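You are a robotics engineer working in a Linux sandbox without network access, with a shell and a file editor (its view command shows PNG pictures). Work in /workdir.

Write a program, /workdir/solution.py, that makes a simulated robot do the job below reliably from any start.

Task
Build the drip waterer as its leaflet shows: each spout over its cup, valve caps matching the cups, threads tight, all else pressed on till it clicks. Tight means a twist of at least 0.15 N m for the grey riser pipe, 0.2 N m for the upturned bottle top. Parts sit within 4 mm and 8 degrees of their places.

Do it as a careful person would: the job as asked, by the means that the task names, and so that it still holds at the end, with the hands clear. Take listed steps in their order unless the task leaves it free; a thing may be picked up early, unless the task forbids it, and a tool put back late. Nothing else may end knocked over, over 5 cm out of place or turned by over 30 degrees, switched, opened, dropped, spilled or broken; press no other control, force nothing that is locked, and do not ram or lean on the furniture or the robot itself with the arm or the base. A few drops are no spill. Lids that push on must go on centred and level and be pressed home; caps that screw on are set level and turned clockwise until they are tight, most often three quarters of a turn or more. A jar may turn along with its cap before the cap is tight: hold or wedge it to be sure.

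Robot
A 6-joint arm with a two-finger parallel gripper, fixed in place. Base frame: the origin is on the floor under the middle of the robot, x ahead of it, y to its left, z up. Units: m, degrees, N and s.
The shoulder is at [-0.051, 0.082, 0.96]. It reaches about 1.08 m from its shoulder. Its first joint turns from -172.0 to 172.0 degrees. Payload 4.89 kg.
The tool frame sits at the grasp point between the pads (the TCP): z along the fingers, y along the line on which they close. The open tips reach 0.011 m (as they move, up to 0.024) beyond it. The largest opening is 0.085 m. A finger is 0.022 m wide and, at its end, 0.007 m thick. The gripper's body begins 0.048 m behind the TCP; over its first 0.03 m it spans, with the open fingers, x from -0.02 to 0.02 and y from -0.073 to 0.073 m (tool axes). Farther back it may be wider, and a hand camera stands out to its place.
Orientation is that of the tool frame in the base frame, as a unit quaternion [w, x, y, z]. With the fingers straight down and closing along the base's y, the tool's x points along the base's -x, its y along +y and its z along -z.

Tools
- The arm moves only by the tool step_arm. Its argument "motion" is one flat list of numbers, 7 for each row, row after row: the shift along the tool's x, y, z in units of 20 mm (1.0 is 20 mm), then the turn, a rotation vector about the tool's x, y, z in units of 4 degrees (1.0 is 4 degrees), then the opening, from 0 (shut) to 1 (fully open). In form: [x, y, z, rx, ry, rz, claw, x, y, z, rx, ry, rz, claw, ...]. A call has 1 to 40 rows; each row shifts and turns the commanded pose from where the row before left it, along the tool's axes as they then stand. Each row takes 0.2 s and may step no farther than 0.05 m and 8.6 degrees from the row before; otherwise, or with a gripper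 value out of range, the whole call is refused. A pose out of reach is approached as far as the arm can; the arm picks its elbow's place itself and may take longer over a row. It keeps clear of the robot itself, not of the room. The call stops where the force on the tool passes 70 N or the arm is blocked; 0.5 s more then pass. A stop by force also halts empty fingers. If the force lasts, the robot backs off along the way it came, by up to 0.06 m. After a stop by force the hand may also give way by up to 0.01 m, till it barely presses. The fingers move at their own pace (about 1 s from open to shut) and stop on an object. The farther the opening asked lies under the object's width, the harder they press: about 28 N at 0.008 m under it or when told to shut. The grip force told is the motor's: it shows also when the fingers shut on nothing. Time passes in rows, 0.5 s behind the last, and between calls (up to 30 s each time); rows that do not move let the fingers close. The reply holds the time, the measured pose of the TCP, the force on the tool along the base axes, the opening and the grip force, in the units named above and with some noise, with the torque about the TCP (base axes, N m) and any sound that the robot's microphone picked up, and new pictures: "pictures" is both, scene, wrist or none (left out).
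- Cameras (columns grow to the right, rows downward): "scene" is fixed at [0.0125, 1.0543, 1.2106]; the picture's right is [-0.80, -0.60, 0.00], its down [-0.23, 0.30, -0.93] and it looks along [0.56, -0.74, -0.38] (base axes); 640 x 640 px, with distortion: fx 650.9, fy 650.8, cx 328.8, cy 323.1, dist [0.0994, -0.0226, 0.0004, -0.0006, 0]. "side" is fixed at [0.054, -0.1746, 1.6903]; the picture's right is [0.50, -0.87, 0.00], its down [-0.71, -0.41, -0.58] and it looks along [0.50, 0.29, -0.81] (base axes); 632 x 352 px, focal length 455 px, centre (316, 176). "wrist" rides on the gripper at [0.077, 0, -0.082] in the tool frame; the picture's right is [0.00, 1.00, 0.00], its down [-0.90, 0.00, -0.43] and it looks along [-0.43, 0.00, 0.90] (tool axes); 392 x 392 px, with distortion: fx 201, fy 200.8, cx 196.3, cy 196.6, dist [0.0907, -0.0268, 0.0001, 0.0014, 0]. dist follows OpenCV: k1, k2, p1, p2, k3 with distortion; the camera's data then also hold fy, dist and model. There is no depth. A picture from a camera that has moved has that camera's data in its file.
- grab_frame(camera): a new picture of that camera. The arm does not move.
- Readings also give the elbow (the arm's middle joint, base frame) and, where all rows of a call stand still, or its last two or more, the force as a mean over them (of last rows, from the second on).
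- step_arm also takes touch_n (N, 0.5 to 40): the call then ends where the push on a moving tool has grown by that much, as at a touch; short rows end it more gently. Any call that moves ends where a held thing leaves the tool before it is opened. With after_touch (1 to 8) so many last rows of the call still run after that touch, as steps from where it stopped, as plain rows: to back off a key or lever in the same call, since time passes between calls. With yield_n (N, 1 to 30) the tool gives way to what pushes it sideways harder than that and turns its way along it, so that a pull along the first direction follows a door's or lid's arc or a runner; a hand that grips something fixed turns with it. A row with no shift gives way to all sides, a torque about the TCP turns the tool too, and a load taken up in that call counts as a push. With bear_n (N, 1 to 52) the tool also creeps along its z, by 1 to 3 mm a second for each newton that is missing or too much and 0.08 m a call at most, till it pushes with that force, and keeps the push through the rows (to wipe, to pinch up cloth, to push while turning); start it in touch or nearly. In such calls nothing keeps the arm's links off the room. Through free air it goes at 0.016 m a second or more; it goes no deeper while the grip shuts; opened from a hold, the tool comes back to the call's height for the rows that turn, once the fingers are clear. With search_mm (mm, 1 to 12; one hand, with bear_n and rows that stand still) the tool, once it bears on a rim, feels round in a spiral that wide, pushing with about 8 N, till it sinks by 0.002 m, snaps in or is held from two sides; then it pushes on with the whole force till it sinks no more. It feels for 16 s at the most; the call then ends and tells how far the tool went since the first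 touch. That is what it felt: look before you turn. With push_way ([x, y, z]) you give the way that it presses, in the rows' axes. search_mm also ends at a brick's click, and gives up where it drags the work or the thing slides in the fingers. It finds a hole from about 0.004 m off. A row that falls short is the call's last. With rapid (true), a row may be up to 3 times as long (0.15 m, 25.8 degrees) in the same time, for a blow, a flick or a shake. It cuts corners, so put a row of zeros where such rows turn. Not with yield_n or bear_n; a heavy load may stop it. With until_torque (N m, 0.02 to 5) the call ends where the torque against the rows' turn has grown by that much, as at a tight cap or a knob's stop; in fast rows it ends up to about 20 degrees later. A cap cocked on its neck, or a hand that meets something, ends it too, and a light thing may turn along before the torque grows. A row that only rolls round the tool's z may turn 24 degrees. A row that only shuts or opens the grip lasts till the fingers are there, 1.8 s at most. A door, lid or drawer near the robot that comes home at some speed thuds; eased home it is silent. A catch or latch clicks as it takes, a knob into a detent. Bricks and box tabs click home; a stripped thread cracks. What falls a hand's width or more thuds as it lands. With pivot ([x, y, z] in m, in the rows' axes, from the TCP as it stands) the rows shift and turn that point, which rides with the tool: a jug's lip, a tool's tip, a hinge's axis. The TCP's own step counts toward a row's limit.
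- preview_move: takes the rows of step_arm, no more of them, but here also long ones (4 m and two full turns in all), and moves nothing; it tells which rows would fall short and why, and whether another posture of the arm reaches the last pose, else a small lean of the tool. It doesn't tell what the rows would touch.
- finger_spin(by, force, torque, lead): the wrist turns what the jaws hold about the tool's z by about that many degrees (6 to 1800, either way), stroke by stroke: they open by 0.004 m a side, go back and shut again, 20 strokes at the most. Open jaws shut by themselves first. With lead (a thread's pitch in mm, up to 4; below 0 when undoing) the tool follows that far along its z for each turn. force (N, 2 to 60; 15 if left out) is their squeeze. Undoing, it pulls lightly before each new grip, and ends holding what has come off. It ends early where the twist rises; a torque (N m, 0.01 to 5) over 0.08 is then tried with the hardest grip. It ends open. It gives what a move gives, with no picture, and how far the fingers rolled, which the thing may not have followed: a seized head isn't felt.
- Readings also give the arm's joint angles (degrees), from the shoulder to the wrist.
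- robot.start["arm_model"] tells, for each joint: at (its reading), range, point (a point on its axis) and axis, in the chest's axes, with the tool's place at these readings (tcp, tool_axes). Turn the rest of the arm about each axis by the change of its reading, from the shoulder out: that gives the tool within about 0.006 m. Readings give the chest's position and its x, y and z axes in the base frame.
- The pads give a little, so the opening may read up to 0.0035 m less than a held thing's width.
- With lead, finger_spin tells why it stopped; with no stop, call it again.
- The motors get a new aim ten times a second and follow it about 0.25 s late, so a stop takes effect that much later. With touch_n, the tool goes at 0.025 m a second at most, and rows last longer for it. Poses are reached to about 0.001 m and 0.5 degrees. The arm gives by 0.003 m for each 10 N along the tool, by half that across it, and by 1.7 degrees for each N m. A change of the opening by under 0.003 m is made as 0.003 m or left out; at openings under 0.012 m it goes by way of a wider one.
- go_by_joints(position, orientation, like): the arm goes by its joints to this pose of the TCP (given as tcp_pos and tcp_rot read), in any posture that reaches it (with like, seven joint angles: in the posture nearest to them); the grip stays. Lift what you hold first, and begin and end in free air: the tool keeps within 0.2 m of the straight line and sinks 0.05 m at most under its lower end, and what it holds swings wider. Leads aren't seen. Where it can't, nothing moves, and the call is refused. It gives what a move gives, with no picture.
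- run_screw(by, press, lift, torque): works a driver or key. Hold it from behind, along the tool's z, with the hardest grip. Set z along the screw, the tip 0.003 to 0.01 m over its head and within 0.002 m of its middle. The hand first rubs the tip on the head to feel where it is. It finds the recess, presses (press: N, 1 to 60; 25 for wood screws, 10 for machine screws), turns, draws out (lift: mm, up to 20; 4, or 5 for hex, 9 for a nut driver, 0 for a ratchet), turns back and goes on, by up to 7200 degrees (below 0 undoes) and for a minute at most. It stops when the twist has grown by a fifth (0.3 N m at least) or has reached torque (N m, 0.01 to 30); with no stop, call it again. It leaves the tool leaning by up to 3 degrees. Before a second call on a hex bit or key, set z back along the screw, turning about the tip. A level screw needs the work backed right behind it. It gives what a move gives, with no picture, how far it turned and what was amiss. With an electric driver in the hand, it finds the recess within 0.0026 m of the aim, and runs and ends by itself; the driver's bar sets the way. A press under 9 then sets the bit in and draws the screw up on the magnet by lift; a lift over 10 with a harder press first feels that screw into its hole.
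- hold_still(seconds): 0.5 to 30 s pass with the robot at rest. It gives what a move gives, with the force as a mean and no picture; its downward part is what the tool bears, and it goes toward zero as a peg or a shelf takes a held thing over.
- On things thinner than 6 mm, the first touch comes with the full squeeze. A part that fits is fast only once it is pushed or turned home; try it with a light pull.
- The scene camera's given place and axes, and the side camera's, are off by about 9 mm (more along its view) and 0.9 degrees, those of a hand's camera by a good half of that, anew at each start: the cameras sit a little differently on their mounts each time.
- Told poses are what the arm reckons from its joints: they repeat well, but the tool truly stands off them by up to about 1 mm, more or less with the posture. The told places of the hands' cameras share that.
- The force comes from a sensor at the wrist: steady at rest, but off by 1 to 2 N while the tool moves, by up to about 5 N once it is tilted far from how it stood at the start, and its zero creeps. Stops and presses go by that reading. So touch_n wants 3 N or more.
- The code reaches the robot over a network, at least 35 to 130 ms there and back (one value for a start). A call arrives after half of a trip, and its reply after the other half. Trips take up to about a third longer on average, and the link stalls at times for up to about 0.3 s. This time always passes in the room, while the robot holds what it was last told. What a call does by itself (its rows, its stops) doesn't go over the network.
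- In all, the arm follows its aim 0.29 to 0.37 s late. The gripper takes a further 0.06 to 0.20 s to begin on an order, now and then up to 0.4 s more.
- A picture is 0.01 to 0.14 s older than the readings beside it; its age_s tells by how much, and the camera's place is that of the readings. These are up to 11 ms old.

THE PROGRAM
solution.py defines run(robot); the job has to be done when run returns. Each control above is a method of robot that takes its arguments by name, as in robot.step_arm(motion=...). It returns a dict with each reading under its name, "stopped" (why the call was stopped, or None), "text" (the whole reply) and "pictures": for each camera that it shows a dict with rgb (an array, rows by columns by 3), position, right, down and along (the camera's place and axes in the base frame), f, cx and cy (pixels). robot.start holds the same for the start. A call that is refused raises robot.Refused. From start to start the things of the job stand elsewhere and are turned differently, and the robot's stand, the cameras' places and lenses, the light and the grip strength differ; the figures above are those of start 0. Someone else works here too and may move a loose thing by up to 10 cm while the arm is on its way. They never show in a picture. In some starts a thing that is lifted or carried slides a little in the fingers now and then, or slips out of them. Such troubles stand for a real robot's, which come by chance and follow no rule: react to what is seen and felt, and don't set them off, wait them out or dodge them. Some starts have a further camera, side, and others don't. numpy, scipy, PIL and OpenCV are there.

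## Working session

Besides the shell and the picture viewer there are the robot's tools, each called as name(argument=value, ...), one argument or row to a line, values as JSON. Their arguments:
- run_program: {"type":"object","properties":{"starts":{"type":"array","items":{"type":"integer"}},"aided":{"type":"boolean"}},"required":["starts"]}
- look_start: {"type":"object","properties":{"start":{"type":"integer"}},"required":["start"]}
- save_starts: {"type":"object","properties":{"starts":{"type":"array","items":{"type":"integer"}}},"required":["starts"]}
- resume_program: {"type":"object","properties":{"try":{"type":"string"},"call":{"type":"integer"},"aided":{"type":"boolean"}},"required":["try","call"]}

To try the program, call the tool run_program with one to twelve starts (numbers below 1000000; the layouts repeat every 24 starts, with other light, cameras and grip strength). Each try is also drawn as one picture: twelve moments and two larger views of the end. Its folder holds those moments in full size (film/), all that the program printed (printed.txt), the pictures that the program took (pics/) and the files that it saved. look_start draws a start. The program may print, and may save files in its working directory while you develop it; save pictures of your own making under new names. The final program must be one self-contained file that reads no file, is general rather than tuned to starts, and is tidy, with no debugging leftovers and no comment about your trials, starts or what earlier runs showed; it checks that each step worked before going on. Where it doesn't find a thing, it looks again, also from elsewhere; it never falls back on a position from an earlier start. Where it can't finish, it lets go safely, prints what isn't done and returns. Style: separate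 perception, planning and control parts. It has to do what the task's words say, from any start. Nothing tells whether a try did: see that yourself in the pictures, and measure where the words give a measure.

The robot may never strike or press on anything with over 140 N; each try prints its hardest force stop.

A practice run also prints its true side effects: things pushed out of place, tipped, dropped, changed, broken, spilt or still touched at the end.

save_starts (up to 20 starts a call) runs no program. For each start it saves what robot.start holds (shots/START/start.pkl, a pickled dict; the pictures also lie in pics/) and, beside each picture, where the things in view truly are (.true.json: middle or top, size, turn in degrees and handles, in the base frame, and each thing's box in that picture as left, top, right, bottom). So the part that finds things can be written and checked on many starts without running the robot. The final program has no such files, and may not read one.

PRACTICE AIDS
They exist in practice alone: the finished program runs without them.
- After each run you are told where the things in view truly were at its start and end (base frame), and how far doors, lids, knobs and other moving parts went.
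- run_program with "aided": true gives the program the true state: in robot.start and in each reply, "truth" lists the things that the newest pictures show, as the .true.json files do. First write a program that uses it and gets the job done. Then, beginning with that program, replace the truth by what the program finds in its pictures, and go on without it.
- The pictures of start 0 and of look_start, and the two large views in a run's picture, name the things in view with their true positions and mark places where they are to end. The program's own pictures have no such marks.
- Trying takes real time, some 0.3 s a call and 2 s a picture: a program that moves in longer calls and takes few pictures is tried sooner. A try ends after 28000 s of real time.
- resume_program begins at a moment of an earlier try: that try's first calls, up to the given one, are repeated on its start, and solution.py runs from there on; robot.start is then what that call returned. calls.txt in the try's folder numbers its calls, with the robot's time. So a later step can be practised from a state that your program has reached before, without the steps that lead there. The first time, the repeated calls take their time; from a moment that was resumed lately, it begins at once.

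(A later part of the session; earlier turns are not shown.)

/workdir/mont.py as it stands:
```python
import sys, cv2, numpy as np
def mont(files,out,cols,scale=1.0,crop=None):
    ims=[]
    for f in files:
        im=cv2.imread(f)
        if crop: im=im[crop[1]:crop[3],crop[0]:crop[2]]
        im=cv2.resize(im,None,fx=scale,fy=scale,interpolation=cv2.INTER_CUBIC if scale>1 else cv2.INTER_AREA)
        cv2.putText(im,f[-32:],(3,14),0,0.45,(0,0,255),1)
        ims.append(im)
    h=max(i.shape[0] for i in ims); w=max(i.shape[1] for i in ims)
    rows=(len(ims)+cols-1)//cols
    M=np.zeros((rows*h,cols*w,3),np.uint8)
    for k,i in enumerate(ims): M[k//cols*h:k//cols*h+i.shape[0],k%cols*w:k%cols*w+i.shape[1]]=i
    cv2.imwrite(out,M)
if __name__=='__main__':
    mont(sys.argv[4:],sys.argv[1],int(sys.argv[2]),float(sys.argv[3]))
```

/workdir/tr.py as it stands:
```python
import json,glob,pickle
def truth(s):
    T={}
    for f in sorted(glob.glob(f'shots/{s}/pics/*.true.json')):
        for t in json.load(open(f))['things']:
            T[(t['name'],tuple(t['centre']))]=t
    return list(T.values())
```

View /workdir/v/a.png

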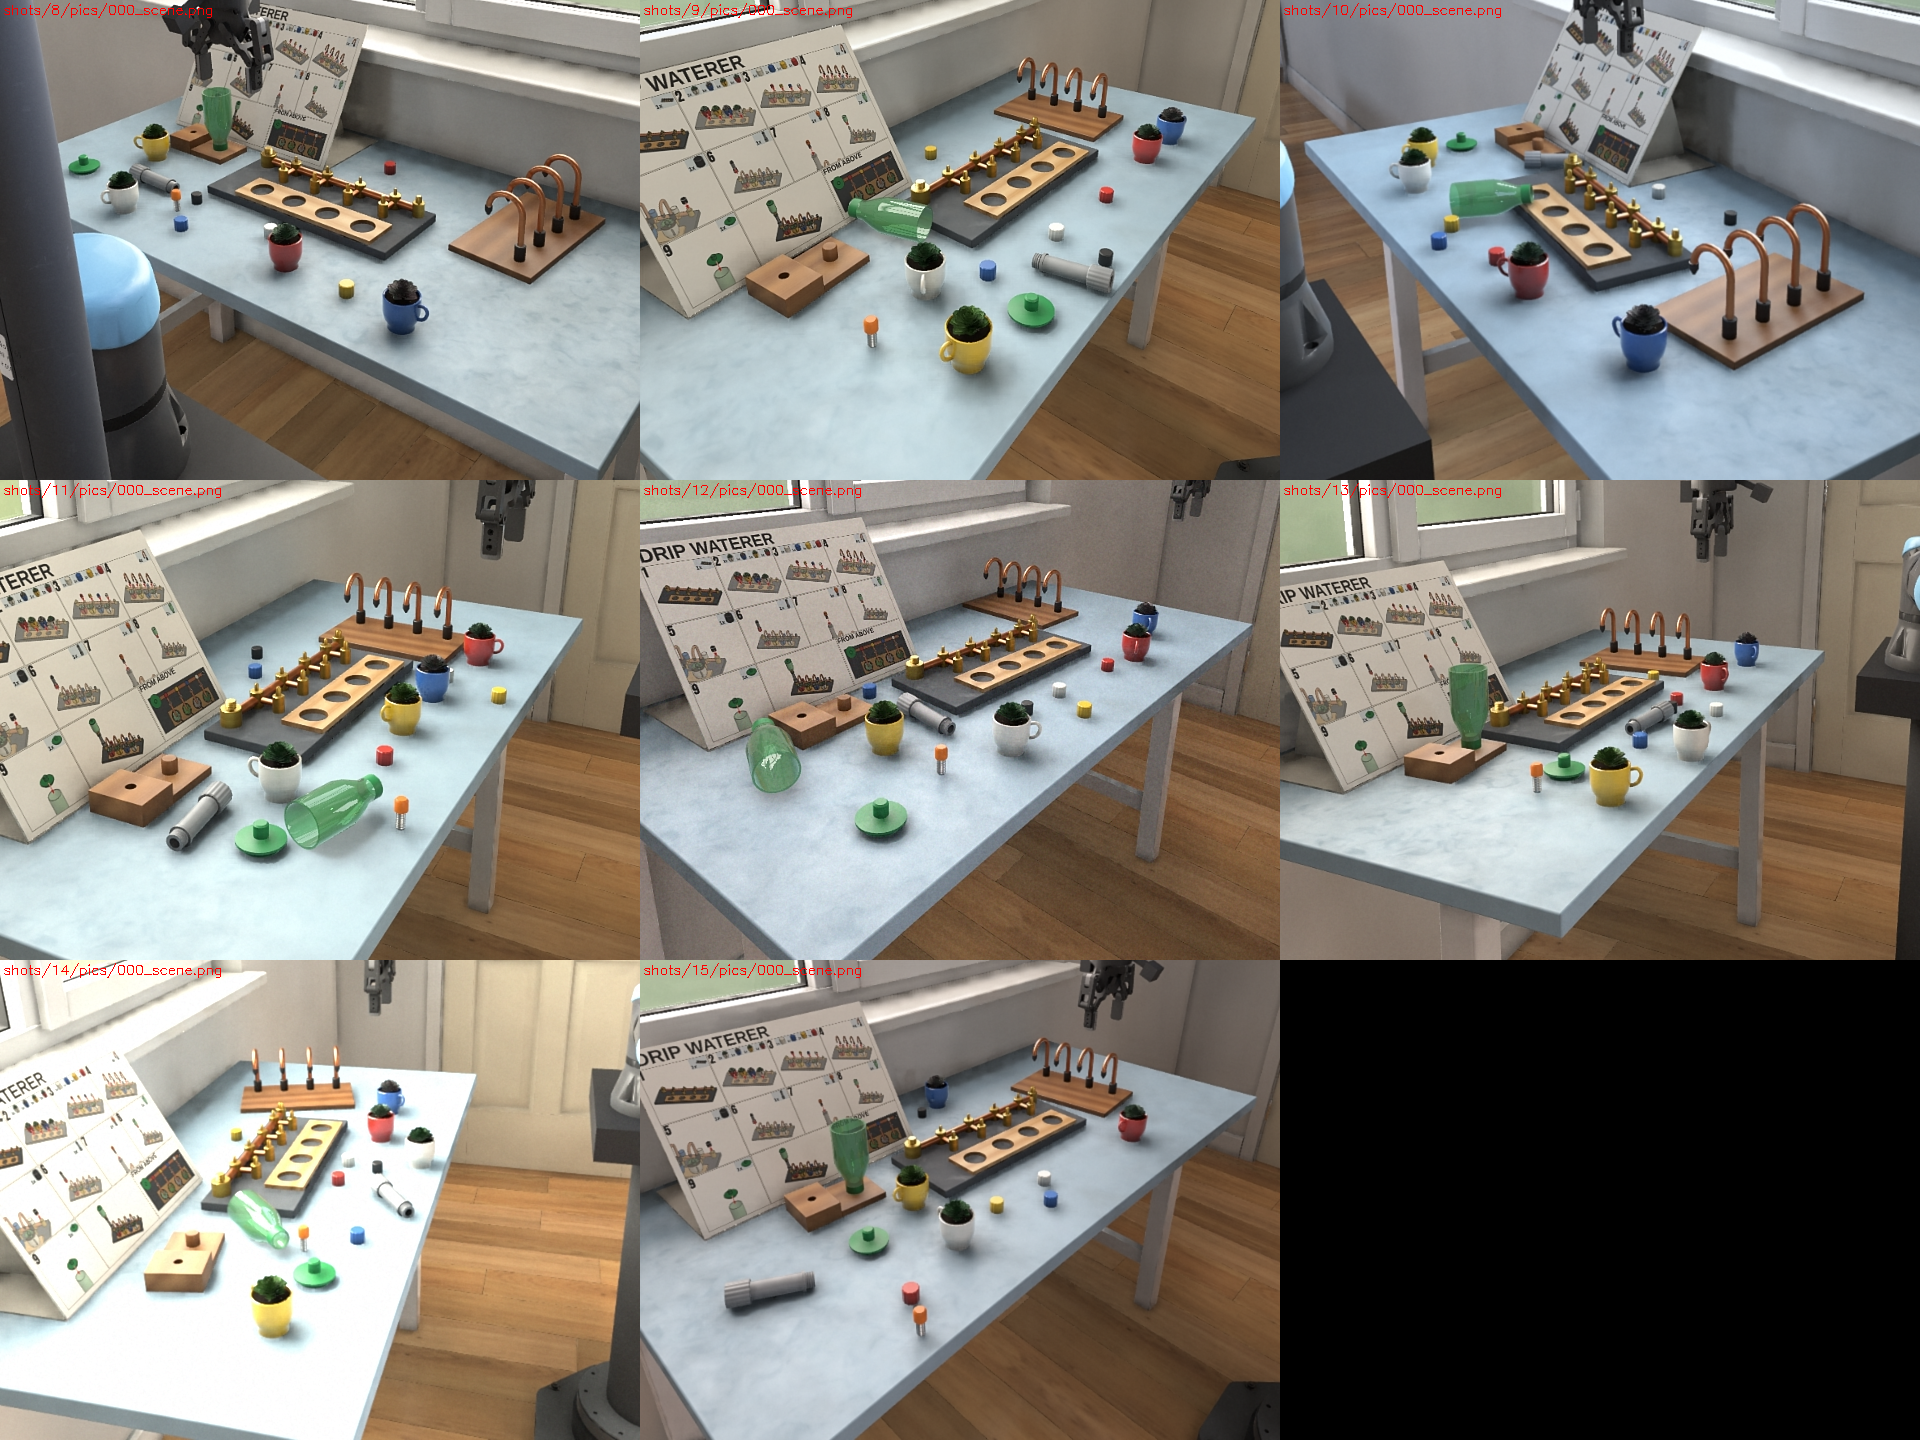

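View /workdir/v/b.png

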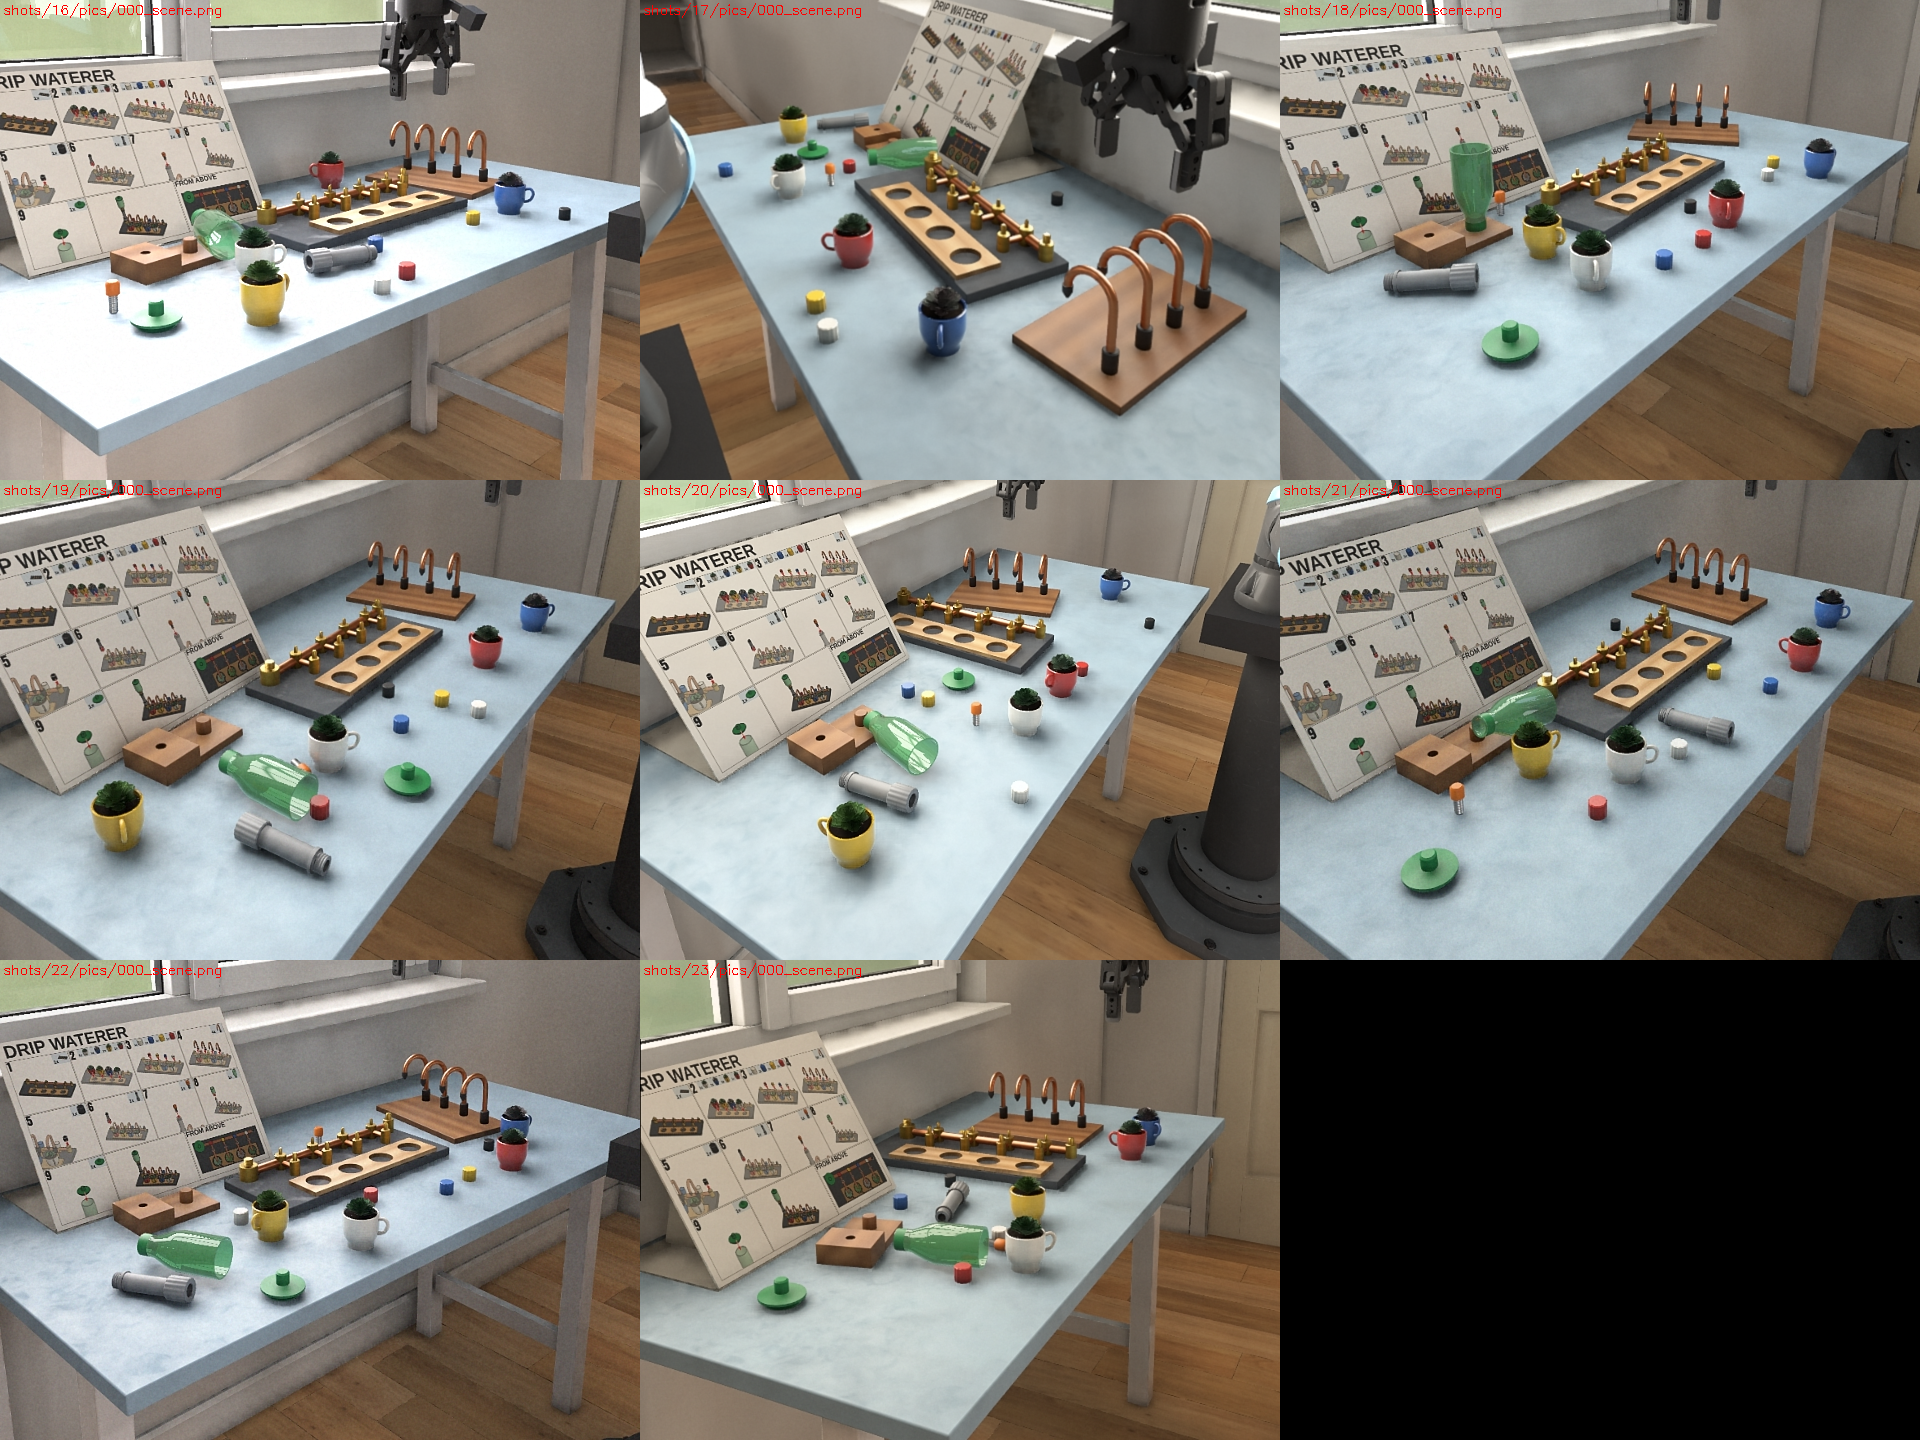

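```bash
cd /workdir; python3 -c "
from tr import *
import numpy as np
for s in range(24):
    T=truth(s)
    print(s,' '.join(f\"{t['name'][0]}{t['name'].split()[-1][:3]}({t['centre'][0]:.2f},{t['centre'][1]:.2f},{t['yaw']:.0f},{t['tilt']})\" for t in sorted(T,key=lambda t:t['name'].split()[-1]) if t['name'].split()[-1] in('cap','cup','spout')))
"
cat > lib0.py <<'E'
import numpy as np, pickle, time
from scipy.spatial.transform import Rotation as Rot
def quat2R(q): return Rot.from_quat([q[1],q[2],q[3],q[0]]).as_matrix()
def R2quat(R):
    q=Rot.from_matrix(R).as_quat(); return [q[3],q[0],q[1],q[2]]
def Rz(a): return Rot.from_euler('z',a,degrees=True).as_matrix()
def Ry(a): return Rot.from_euler('y',a,degrees=True).as_matrix()
def Rx(a): return Rot.from_euler('x',a,degrees=True).as_matrix()
DOWN=np.diag([-1.,1,-1])
def down(yaw,pitch=0): return Rz(yaw)@DOWN@Ry(pitch)
class Arm:
    def __init__(s,robot):
        s.r=robot; s.last=robot.start; s.sync(); s.claw=1.0; s.log=[]
    def sync(s):
        s.p=np.array(s.last['tcp_pos']); s.R=quat2R(s.last['tcp_rot'])
    def rows(s,p,R,step=0.04,ang=8):
        dr=Rot.from_matrix(s.R.T@R).as_rotvec()
        n=int(max(1,np.ceil(np.linalg.norm(p-s.p)/step),np.ceil(np.degrees(np.linalg.norm(dr))/ang)))
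        out=[];Rc=s.R
        for i in range(n):
            out.append(list(Rc.T@(p-s.p)/n/0.02)+list(np.degrees(dr)/n/4)+[s.claw])
            Rc=Rc@Rot.from_rotvec(dr/n).as_matrix()
        return out
    def go(s,p,R=None,step=0.04,ang=8,**kw):
        p=np.array(p,float); R=s.R if R is None else R
        rows=s.rows(p,R,step,ang)
        for i in range(0,len(rows),40):
            s.last=s.r.step_arm(motion=[float(x) for r in rows[i:i+40] for x in r],**kw)
            if s.last['stopped']: break
        if s.last['stopped']: print('STOP',s.last['stopped']); s.sync()
        else: s.p=p; s.R=R
        return s.last
    def grip(s,w,**kw):
        s.claw=float(np.clip(w/0.085,0,1))
        s.last=s.r.step_arm(motion=[0,0,0,0,0,0,s.claw],**kw); return s.last
    def pic(s,cam='wrist',tag=''):
        r=s.r.grab_frame(camera=cam)
        s.log.append((tag,cam,r)); return r
E
cat > solution.py <<'E'
import sys; sys.path.insert(0,'/workdir')
from lib0 import *
def run(robot):
    a=Arm(robot)
    print([ (t['name'],t['centre']) for t in robot.start['truth']] if isinstance(robot.start['truth'],list) else robot.start['truth'])
    r=a.go([0.45,0.45,1.05],down(0)); print(r['text'])
    r=a.pic(); print(r.keys()); print(r['text'])
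    r=a.go([0.55,0.5,1.0],down(0,-20)); print(r['text']);a.pic()
    r=a.go([0.62,0.5,0.92],down(0,-20)); a.pic()
    for p in [(0.55,0.2,1.0),(0.62,0.2,0.9),(0.62,0.1,0.85),(0.62,0.2,0.85),(0.62,0.3,0.85),(0.66,0.36,0.82),(0.66,0.2,0.81),(0.66,0.05,0.81),(0.6,0.05,0.95),(0.65,-0.15,0.95),(0.45,-0.05,0.9),(0.45,0.18,0.85),(0.47,0.345,0.85),(0.5,0.5,0.9),(0.6,0.6,0.9)]:
        r=a.go(p,down(0)); print(p,r['tcp_pos'],r['tcp_rot'],r['ft_force']); a.pic()
    pickle.dump(a.log,open('log.pkl','wb'))
E
```

```text
0 bcap(0.50,0.16,-142,0) ycap(0.36,0.24,-57,0) wcap(0.46,0.24,160,0) bcap(0.40,0.16,-84,0) rcap(0.42,0.09,96,0) rcup(0.41,-0.10,76,0) bcup(0.41,0.01,-83,0) wcup(0.42,0.49,-23,0) ycup(0.53,0.54,-82,0) cspo(0.62,-0.14,160,1) cspo(0.56,-0.12,160,1) cspo(0.68,-0.16,160,1) cspo(0.73,-0.18,160,1)
1 bcap(0.44,0.68,64,0) ycap(0.85,0.27,-131,0) wcap(0.46,0.29,-9,0) bcap(0.81,0.19,52,0) rcap(0.78,0.25,-118,0) rcup(0.52,-0.13,-153,0) bcup(0.45,0.19,63,0) wcup(0.47,0.46,-97,0) ycup(0.51,0.58,-143,0) cspo(0.73,-0.10,148,1) cspo(0.68,-0.07,148,1) cspo(0.78,-0.14,148,1) cspo(0.83,-0.17,148,1)
2 bcap(0.62,0.71,19,0) ycap(0.41,0.03,16,0) wcap(0.83,0.30,113,0) bcap(0.42,0.10,8,0) rcap(0.76,0.31,-146,0) rcup(0.45,0.19,-38,0) bcup(0.52,-0.01,77,0) wcup(0.45,0.54,58,0) ycup(0.44,0.37,142,0) cspo(0.70,-0.03,164,1) cspo(0.64,-0.02,164,1) cspo(0.76,-0.05,164,1) cspo(0.81,-0.07,164,1)
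3 bcap(0.26,0.17,18,0) ycap(0.28,0.26,123,0) wcap(0.32,-0.04,-82,0) bcap(0.28,-0.07,-93,0) rcap(0.62,0.18,-15,0) rcup(0.27,0.09,148,0) bcup(0.34,-0.15,-119,0) wcup(0.30,0.38,46,0) ycup(0.48,0.57,-93,0) cspo(0.53,-0.14,-175,1) cspo(0.47,-0.15,-175,1) cspo(0.59,-0.14,-175,1) cspo(0.65,-0.13,-175,1)
4 bcap(0.45,0.31,25,0) ycap(0.75,0.18,-148,0) wcap(0.38,0.24,111,0) bcap(0.39,0.36,24,0) rcap(0.43,0.20,-89,0) rcup(0.38,-0.07,145,0) bcup(0.37,-0.21,94,0) wcup(0.45,0.45,-6,0) ycup(0.36,0.53,-177,0) cspo(0.56,-0.17,165,1) cspo(0.50,-0.16,165,1) cspo(0.62,-0.19,165,1) cspo(0.68,-0.20,165,1)
5 bcap(0.53,0.42,48,0) ycap(0.49,0.47,-163,0) wcap(0.45,0.41,-20,0) bcap(0.54,0.21,-67,0) rcap(0.54,0.34,-146,0) rcup(0.55,-0.01,21,0) bcup(0.50,0.14,-40,0) wcup(0.46,0.30,63,0) ycup(0.45,0.59,-126,0) cspo(0.76,-0.11,176,1) cspo(0.70,-0.11,176,1) cspo(0.82,-0.11,176,1) cspo(0.88,-0.12,176,1)
6 bcap(0.52,0.15,16,0) ycap(0.55,0.05,-23,0) wcap(0.59,0.60,50,0) bcap(0.84,0.23,-15,0) rcap(0.59,0.44,64,0) rcup(0.95,0.11,7,0) bcup(0.55,0.25,120,0) wcup(0.66,0.56,-11,0) ycup(0.52,0.63,-80,0) cspo(0.69,-0.06,159,1) cspo(0.64,-0.03,159,1) cspo(0.75,-0.08,159,1) cspo(0.80,-0.10,159,1)
7 bcap(0.41,0.39,173,0) ycap(0.42,0.04,-125,0) wcap(0.75,0.29,64,0) bcap(0.40,0.14,71,0) rcap(0.42,0.21,-156,0) rcup(0.32,0.05,-80,0) bcup(0.39,-0.13,25,0) wcup(0.46,0.60,1,0) ycup(0.34,0.47,172,0) cspo(0.58,-0.12,-150,1) cspo(0.53,-0.15,-150,1) cspo(0.64,-0.09,-150,1) cspo(0.69,-0.06,-150,1)
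8 bcap(0.51,0.39,131,0) ycap(0.52,0.05,9,0) wcap(0.58,0.25,84,0) bcap(0.59,0.44,104,0) rcap(0.90,0.22,46,0) rcup(0.53,0.18,41,0) bcup(0.50,-0.07,-89,0) wcup(0.49,0.53,171,0) ycup(0.67,0.66,130,0) cspo(0.81,-0.10,175,1) cspo(0.75,-0.10,175,1) cspo(0.87,-0.10,175,1) cspo(0.93,-0.11,175,1)
9 bcap(0.52,0.41,176,0) ycap(0.82,0.17,69,0) wcap(0.49,0.27,-8,0) bcap(0.41,0.28,-28,0) rcap(0.48,0.12,116,0) rcup(0.49,-0.08,-81,0) bcup(0.48,-0.19,-115,0) wcup(0.57,0.49,126,0) ycup(0.46,0.56,80,0) cspo(0.69,-0.17,-180,1) cspo(0.63,-0.17,-180,1) cspo(0.75,-0.17,-180,1) cspo(0.81,-0.17,-180,1)
10 bcap(0.36,0.28,-25,0) ycap(0.40,0.33,149,0) wcap(0.74,0.26,48,0) bcap(0.78,0.12,46,0) rcap(0.41,0.19,14,0) rcup(0.41,0.10,136,0) bcup(0.45,-0.12,114,0) wcup(0.41,0.52,152,0) ycup(0.46,0.62,-169,0) cspo(0.61,-0.11,-172,1) cspo(0.55,-0.12,-172,1) cspo(0.67,-0.10,-172,1) cspo(0.73,-0.10,-172,1)
11 bcap(0.75,0.15,160,0) ycap(0.35,0.06,-177,0) wcap(0.46,0.02,-75,0) bcap(0.79,0.08,81,0) rcap(0.44,0.34,-55,0) rcup(0.42,-0.09,-178,0) bcup(0.46,0.09,-88,0) wcup(0.53,0.48,10,0) ycup(0.46,0.24,64,0) cspo(0.57,-0.12,178,1) cspo(0.51,-0.12,178,1) cspo(0.63,-0.12,178,1) cspo(0.69,-0.12,178,1)
12 bcap(0.79,0.49,-76,0) ycap(0.48,0.30,129,0) wcap(0.55,0.27,59,0) bcap(0.55,0.36,140,0) rcap(0.54,0.11,77,0) rcup(0.52,0.03,116,0) bcup(0.57,-0.13,129,0) wcup(0.50,0.47,-151,0) ycup(0.65,0.58,-62,0) cspo(0.85,-0.09,177,1) cspo(0.79,-0.09,177,1) cspo(0.91,-0.09,177,1) cspo(0.97,-0.10,177,1)
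13 bcap(0.44,0.41,-94,0) ycap(0.57,0.05,-62,0) wcap(0.38,0.21,82,0) bcap(0.46,0.23,105,0) rcap(0.47,0.18,71,0) rcup(0.44,0.05,147,0) bcup(0.44,-0.16,136,0) wcup(0.35,0.41,-113,0) ycup(0.38,0.61,-162,0) cspo(0.62,-0.08,-178,1) cspo(0.56,-0.08,-178,1) cspo(0.68,-0.08,-178,1) cspo(0.74,-0.08,-178,1)
14 bcap(0.51,0.47,37,0) ycap(0.84,0.14,72,0) wcap(0.59,0.21,27,0) bcap(0.53,0.22,-4,0) rcap(0.59,0.29,156,0) rcup(0.56,0.07,-58,0) bcup(0.56,-0.07,150,0) wcup(0.46,0.17,-84,0) ycup(0.57,0.70,-33,0) cspo(0.76,-0.13,-162,1) cspo(0.70,-0.14,-162,1) cspo(0.82,-0.11,-162,1) cspo(0.88,-0.09,-162,1)
15 bcap(0.45,0.41,150,0) ycap(0.50,0.48,171,0) wcap(0.49,0.36,92,0) bcap(0.86,0.34,-27,0) rcap(0.45,0.71,151,0) rcup(0.47,0.11,81,0) bcup(0.89,0.27,-5,0) wcup(0.50,0.59,0,0) ycup(0.62,0.58,94,0) cspo(0.66,-0.00,-174,1) cspo(0.60,-0.01,-174,1) cspo(0.72,0.00,-174,1) cspo(0.78,0.01,-174,1)
16 bcap(0.43,0.32,-103,0) ycap(0.42,0.09,69,0) wcap(0.31,0.45,-19,0) bcap(0.33,-0.04,-70,0) rcap(0.32,0.38,-136,0) rcup(0.78,0.09,52,0) bcup(0.41,-0.02,-160,0) wcup(0.46,0.53,-133,0) ycup(0.35,0.61,-88,0) cspo(0.61,-0.10,-173,1) cspo(0.56,-0.11,-173,1) cspo(0.68,-0.10,-173,1) cspo(0.73,-0.09,-173,1)
17 bcap(0.32,0.67,106,0) ycap(0.32,0.19,-29,0) wcap(0.31,0.13,102,0) bcap(0.76,0.27,-101,0) rcap(0.52,0.57,103,0) rcup(0.39,0.28,160,0) bcup(0.41,0.04,-124,0) wcup(0.39,0.53,-147,0) ycup(0.48,0.80,112,0) cspo(0.59,-0.05,-170,1) cspo(0.53,-0.06,-170,1) cspo(0.65,-0.04,-170,1) cspo(0.71,-0.03,-170,1)
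18 bcap(0.35,0.60,45,0) ycap(0.42,0.13,-19,0) wcap(0.40,0.20,141,0) bcap(0.42,0.42,-17,0) rcap(0.34,0.51,-141,0) rcup(0.35,0.43,125,0) bcup(0.33,0.11,-112,0) wcup(0.39,0.70,141,0) ycup(0.50,0.68,-177,0) cspo(0.66,0.03,-151,1) cspo(0.60,0.00,-151,1) cspo(0.71,0.06,-151,1) cspo(0.76,0.09,-151,1)
19 bcap(0.35,0.53,19,0) ycap(0.33,0.42,-32,0) wcap(0.27,0.42,-59,0) bcap(0.41,0.45,-98,0) rcap(0.34,0.75,162,0) rcup(0.34,0.24,-25,0) bcup(0.31,0.03,-133,0) wcup(0.38,0.66,-138,0) ycup(0.49,0.92,148,0) cspo(0.56,0.02,-173,1) cspo(0.50,0.02,-173,1) cspo(0.62,0.03,-173,1) cspo(0.68,0.04,-173,1)
20 bcap(0.54,0.58,26,0) ycap(0.50,0.59,-15,0) wcap(0.26,0.70,-128,0) bcap(0.27,0.08,89,0) rcap(0.32,0.35,55,0) rcup(0.33,0.44,75,0) bcup(0.40,-0.04,-163,0) wcup(0.33,0.55,-66,0) ycup(0.39,0.90,16,0) cspo(0.59,0.11,-164,1) cspo(0.53,0.09,-164,1) cspo(0.65,0.12,-164,1) cspo(0.70,0.14,-164,1)
21 bcap(0.35,0.27,57,0) ycap(0.44,0.28,99,0) wcap(0.38,0.51,-31,0) bcap(0.69,0.22,135,0) rcap(0.39,0.68,-71,0) rcup(0.35,0.16,12,0) bcup(0.36,-0.04,172,0) wcup(0.40,0.59,-149,0) ycup(0.51,0.65,-109,0) cspo(0.61,-0.01,177,1) cspo(0.55,-0.01,177,1) cspo(0.67,-0.02,177,1) cspo(0.72,-0.02,177,1)
22 bcap(0.32,0.36,-38,0) ycap(0.33,0.28,-161,0) wcap(0.47,0.68,138,0) bcap(0.40,0.14,148,0) rcap(0.39,0.47,161,0) rcup(0.32,0.18,-64,0) bcup(0.39,0.07,-100,0) wcup(0.28,0.59,-153,0) ycup(0.40,0.68,102,0) cspo(0.54,0.07,171,1) cspo(0.48,0.08,171,1) cspo(0.60,0.07,171,1) cspo(0.66,0.06,171,1)
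23 bcap(0.72,0.45,98,0) ycap(0.80,0.08,128,0) wcap(0.52,0.50,-8,0) bcap(0.70,0.32,35,0) rcap(0.51,0.63,-162,0) rcup(0.47,0.04,12,0) bcup(0.46,-0.06,147,0) wcup(0.44,0.56,-141,0) ycup(0.52,0.41,-26,0) cspo(0.67,-0.05,-179,1) cspo(0.61,-0.05,-179,1) cspo(0.73,-0.05,-179,1) cspo(0.79,-0.05,-179,1)
```

run_program(
  starts=[0],
  aided=true,
)

```text
start 0: the program ran to its end; ended at 34 s after 36 calls; force stops 0; side effects: none; picture: runs/004_start0/film.png
truly, at the start (base frame, m): slate waterer base middle [0.62, 0.204, 0.749], turned -92.0 degrees; red succulent cup middle [0.406, -0.097, 0.757], turned 76.0 degrees; orange strainer middle [0.645, 0.45, 0.74], turned -66.0 degrees; blue succulent cup middle [0.413, 0.014, 0.757], turned -83.0 degrees; white succulent cup middle [0.418, 0.495, 0.757], turned -23.0 degrees; yellow succulent cup middle [0.529, 0.538, 0.757], turned -82.0 degrees; blue valve cap middle [0.5, 0.162, 0.73], turned -142.0 degrees; yellow valve cap middle [0.359, 0.239, 0.73], turned -57.0 degrees; copper spout middle [0.619, -0.139, 0.787], turned 160.0 degrees; copper spout middle [0.562, -0.119, 0.787], turned 160.0 degrees; copper spout middle [0.675, -0.16, 0.787], turned 160.0 degrees; white valve cap middle [0.458, 0.239, 0.73], turned 160.0 degrees; copper spout middle [0.732, -0.18, 0.787], turned 160.0 degrees; black drain cap middle [0.4, 0.162, 0.73], turned -84.0 degrees; grey riser pipe middle [0.465, 0.345, 0.735], turned -44.0 degrees; red valve cap middle [0.422, 0.088, 0.73], turned 96.0 degrees
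truly, at the end (base frame, m): slate waterer base middle [0.62, 0.204, 0.749], turned -92.0 degrees; red succulent cup middle [0.406, -0.097, 0.757], turned 76.0 degrees; orange strainer middle [0.645, 0.45, 0.74], turned -66.0 degrees; blue succulent cup middle [0.413, 0.014, 0.757], turned -83.0 degrees; white succulent cup middle [0.418, 0.495, 0.757], turned -23.0 degrees; yellow succulent cup middle [0.529, 0.538, 0.757], turned -82.0 degrees; blue valve cap middle [0.5, 0.162, 0.73], turned -142.0 degrees; yellow valve cap middle [0.359, 0.239, 0.73], turned -57.0 degrees; copper spout middle [0.619, -0.139, 0.787], turned 160.0 degrees; copper spout middle [0.562, -0.119, 0.787], turned 160.0 degrees; copper spout middle [0.675, -0.16, 0.787], turned 160.0 degrees; white valve cap middle [0.458, 0.239, 0.73], turned 160.0 degrees; copper spout middle [0.732, -0.18, 0.787], turned 160.0 degrees; black drain cap middle [0.4, 0.162, 0.73], turned -84.0 degrees; grey riser pipe middle [0.465, 0.345, 0.735], turned -44.0 degrees; red valve cap middle [0.422, 0.088, 0.73], turned 96.0 degrees
[0.562, -0.119, 0.787]), ('copper spout', [0.675, -0.16, 0.787]), ('white valve cap', [0.458, 0.239, 0.73]), ('copper spout', [0.732, -0.18, 0.787]), ('black drain cap', [0.4, 0.162, 0.73]), ('grey riser pipe', [0.465, 0.345, 0.735]), ('red valve cap', [0.422, 0.088, 0.73])]
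time_s: 2.0
tcp_pos: [0.4501, 0.4495, 1.0502]
tcp_rot: [-0.001, -0.001, 1.0, -0.001]
ft_force: [-0.1, 0.2, 0.1]
torque: [-0.03, -0.02, 0.02]
opening: 0.0851
finger_force: 0.1
joint angles: [36.0, 13.2, 0.0, 88.9, 101.9, 90.0, 36.0]
elbow: [0.134, 0.063, 1.3741]
joints allow a turn about the tool's z of: [140.0, -210.0]
chest position: [0.0001, 0.0002, 0.96]
chest axes: [[1.0, -0.0001, -0.0001], [0.0001, 1.0, 0.0], [0.0001, 0.0, 1.0]]
dict_keys(['stopped', 'text', 'taken', 'truth', 'pictures'])
taken
time_s: 3.7
tcp_pos: [0.5496, 0.4998, 0.9999]
tcp_rot: [0.172, -0.001, 0.985, -0.001]
ft_force: [0.2, -1.0, 0.1]
torque: [0.1, 0.01, 0.05]
opening: 0.0851
finger_force: 0.0
joint angles: [38.8, 23.8, 0.0, 88.4, 127.8, 102.3, 37.0]
elbow: [0.1892, 0.113, 1.3489]
joints allow a turn about the tool's z of: [130.0, -210.0]
chest position: [-0.0, 0.0002, 0.96]
chest axes: [[1.0, 0.0, 0.0], [0.0, 1.0, 0.0], [0.0, 0.0, 1.0]]
(0.55, 0.2, 1.0) [0.5497, 0.1999, 1.0001] [0.001, 0.001, 1.0, 0.001] [0.2, 0.3, 0.1]
(0.62, 0.2, 0.9) [0.6193, 0.2, 0.8999] [-0.001, 0.001, 1.0, 0.0] [-0.6, 0.4, -0.1]
(0.62, 0.1, 0.85) [0.6193, 0.1, 0.8496] [0.0, 0.001, 1.0, 0.001] [0.4, 0.5, 0.3]
(0.62, 0.2, 0.85) [0.6192, 0.2, 0.849] [-0.001, 0.001, 1.0, -0.001] [0.1, -0.3, 0.3]
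(0.62, 0.3, 0.85) [0.6189, 0.3005, 0.8497] [0.0, 0.001, 1.0, -0.001] [-0.3, -0.3, -0.1]
(0.66, 0.36, 0.82) [0.6592, 0.36, 0.8195] [-0.001, 0.001, 1.0, -0.001] [0.4, 0.1, 0.3]
(0.66, 0.2, 0.81) [0.6592, 0.1996, 0.8092] [0.0, 0.001, 1.0, 0.001] [-0.2, 0.0, 0.2]
(0.66, 0.05, 0.81) [0.659, 0.0492, 0.809] [-0.001, 0.001, 1.0, 0.002] [0.4, 0.0, -0.6]
(0.6, 0.05, 0.95) [0.5989, 0.0494, 0.9491] [0.0, 0.001, 1.0, 0.001] [0.1, -0.1, -0.7]
(0.65, -0.15, 0.95) [0.6487, -0.1505, 0.9489] [-0.001, 0.001, 1.0, 0.001] [-0.6, -0.2, -0.5]
(0.45, -0.05, 0.9) [0.4491, -0.0493, 0.8997] [0.001, 0.001, 1.0, 0.0] [0.4, -0.7, 0.3]
(0.45, 0.18, 0.85) [0.4492, 0.1806, 0.8498] [0.0, 0.001, 1.0, -0.002] [-0.4, -0.5, -0.1]
(0.47, 0.345, 0.85) [0.4692, 0.3453, 0.8503] [0.0, 0.001, 1.0, -0.001] [0.4, -0.5, -0.4]
(0.5, 0.5, 0.9) [0.4993, 0.4997, 0.9001] [0.0, 0.001, 1.0, -0.001] [-0.3, 0.4, -0.3]
(0.6, 0.6, 0.9) [0.5994, 0.6001, 0.9002] [-0.001, 0.001, 1.0, -0.001] [-0.1, 0.1, 0.6]
```

```bash
cd /workdir; ls runs/004_start0 runs/004_start0/pics; cat runs/004_start0/calls.txt | head -20; python3 -c "
from mont import mont
import glob
f=sorted(glob.glob('runs/004_start0/pics/*wrist.png'))
print(f)
mont(f[1:10],'v/a.png',3,1.6)
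mont(f[10:19],'v/b.png',3,1.6)
"
```

```text
runs/004_start0:
calls.txt
film
film.png
log.pkl
pics
printed.txt
solution.py

runs/004_start0/pics:
000_scene.json
000_scene.png
000_side.json
000_side.png
000_wrist.json
000_wrist.png
002_wrist.json
002_wrist.png
004_wrist.json
004_wrist.png
007_wrist.json
007_wrist.png
009_wrist.json
009_wrist.png
011_wrist.json
011_wrist.png
014_wrist.json
014_wrist.png
016_wrist.json
016_wrist.png
018_wrist.json
018_wrist.png
020_wrist.json
020_wrist.png
023_wrist.json
023_wrist.png
025_wrist.json
025_wrist.png
027_wrist.json
027_wrist.png
030_wrist.json
030_wrist.png
032_wrist.json
032_wrist.png
034_wrist.json
034_wrist.png
037_wrist.json
037_wrist.png
039_wrist.json
039_wrist.png
041_wrist.json
041_wrist.png
1 2.0 s step_arm
2 2.1 s grab_frame
3 3.7 s step_arm
4 3.8 s grab_frame
5 5.3 s step_arm
6 5.4 s grab_frame
7 8.0 s step_arm
8 8.2 s grab_frame
9 9.8 s step_arm
10 9.8 s grab_frame
11 11.4 s step_arm
12 11.5 s grab_frame
13 12.9 s step_arm
14 13.0 s grab_frame
15 14.4 s step_arm
16 14.6 s grab_frame
17 15.8 s step_arm
18 15.9 s grab_frame
19 17.8 s step_arm
20 17.9 s grab_frame
['runs/004_start0/pics/000_wrist.png', 'runs/004_start0/pics/002_wrist.png', 'runs/004_start0/pics/004_wrist.png', 'runs/004_start0/pics/007_wrist.png', 'runs/004_start0/pics/009_wrist.png', 'runs/004_start0/pics/011_wrist.png', 'runs/004_start0/pics/014_wrist.png', 'runs/004_start0/pics/016_wrist.png', 'runs/004_start0/pics/018_wrist.png', 'runs/004_start0/pics/020_wrist.png', 'runs/004_start0/pics/023_wrist.png', 'runs/004_start0/pics/025_wrist.png', 'runs/004_start0/pics/027_wrist.png', 'runs/004_start0/pics/030_wrist.png', 'runs/004_start0/pics/032_wrist.png', 'runs/004_start0/pics/034_wrist.png', 'runs/004_start0/pics/037_wrist.png', 'runs/004_start0/pics/039_wrist.png',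 'runs/004_start0/pics/041_wrist.png']
```

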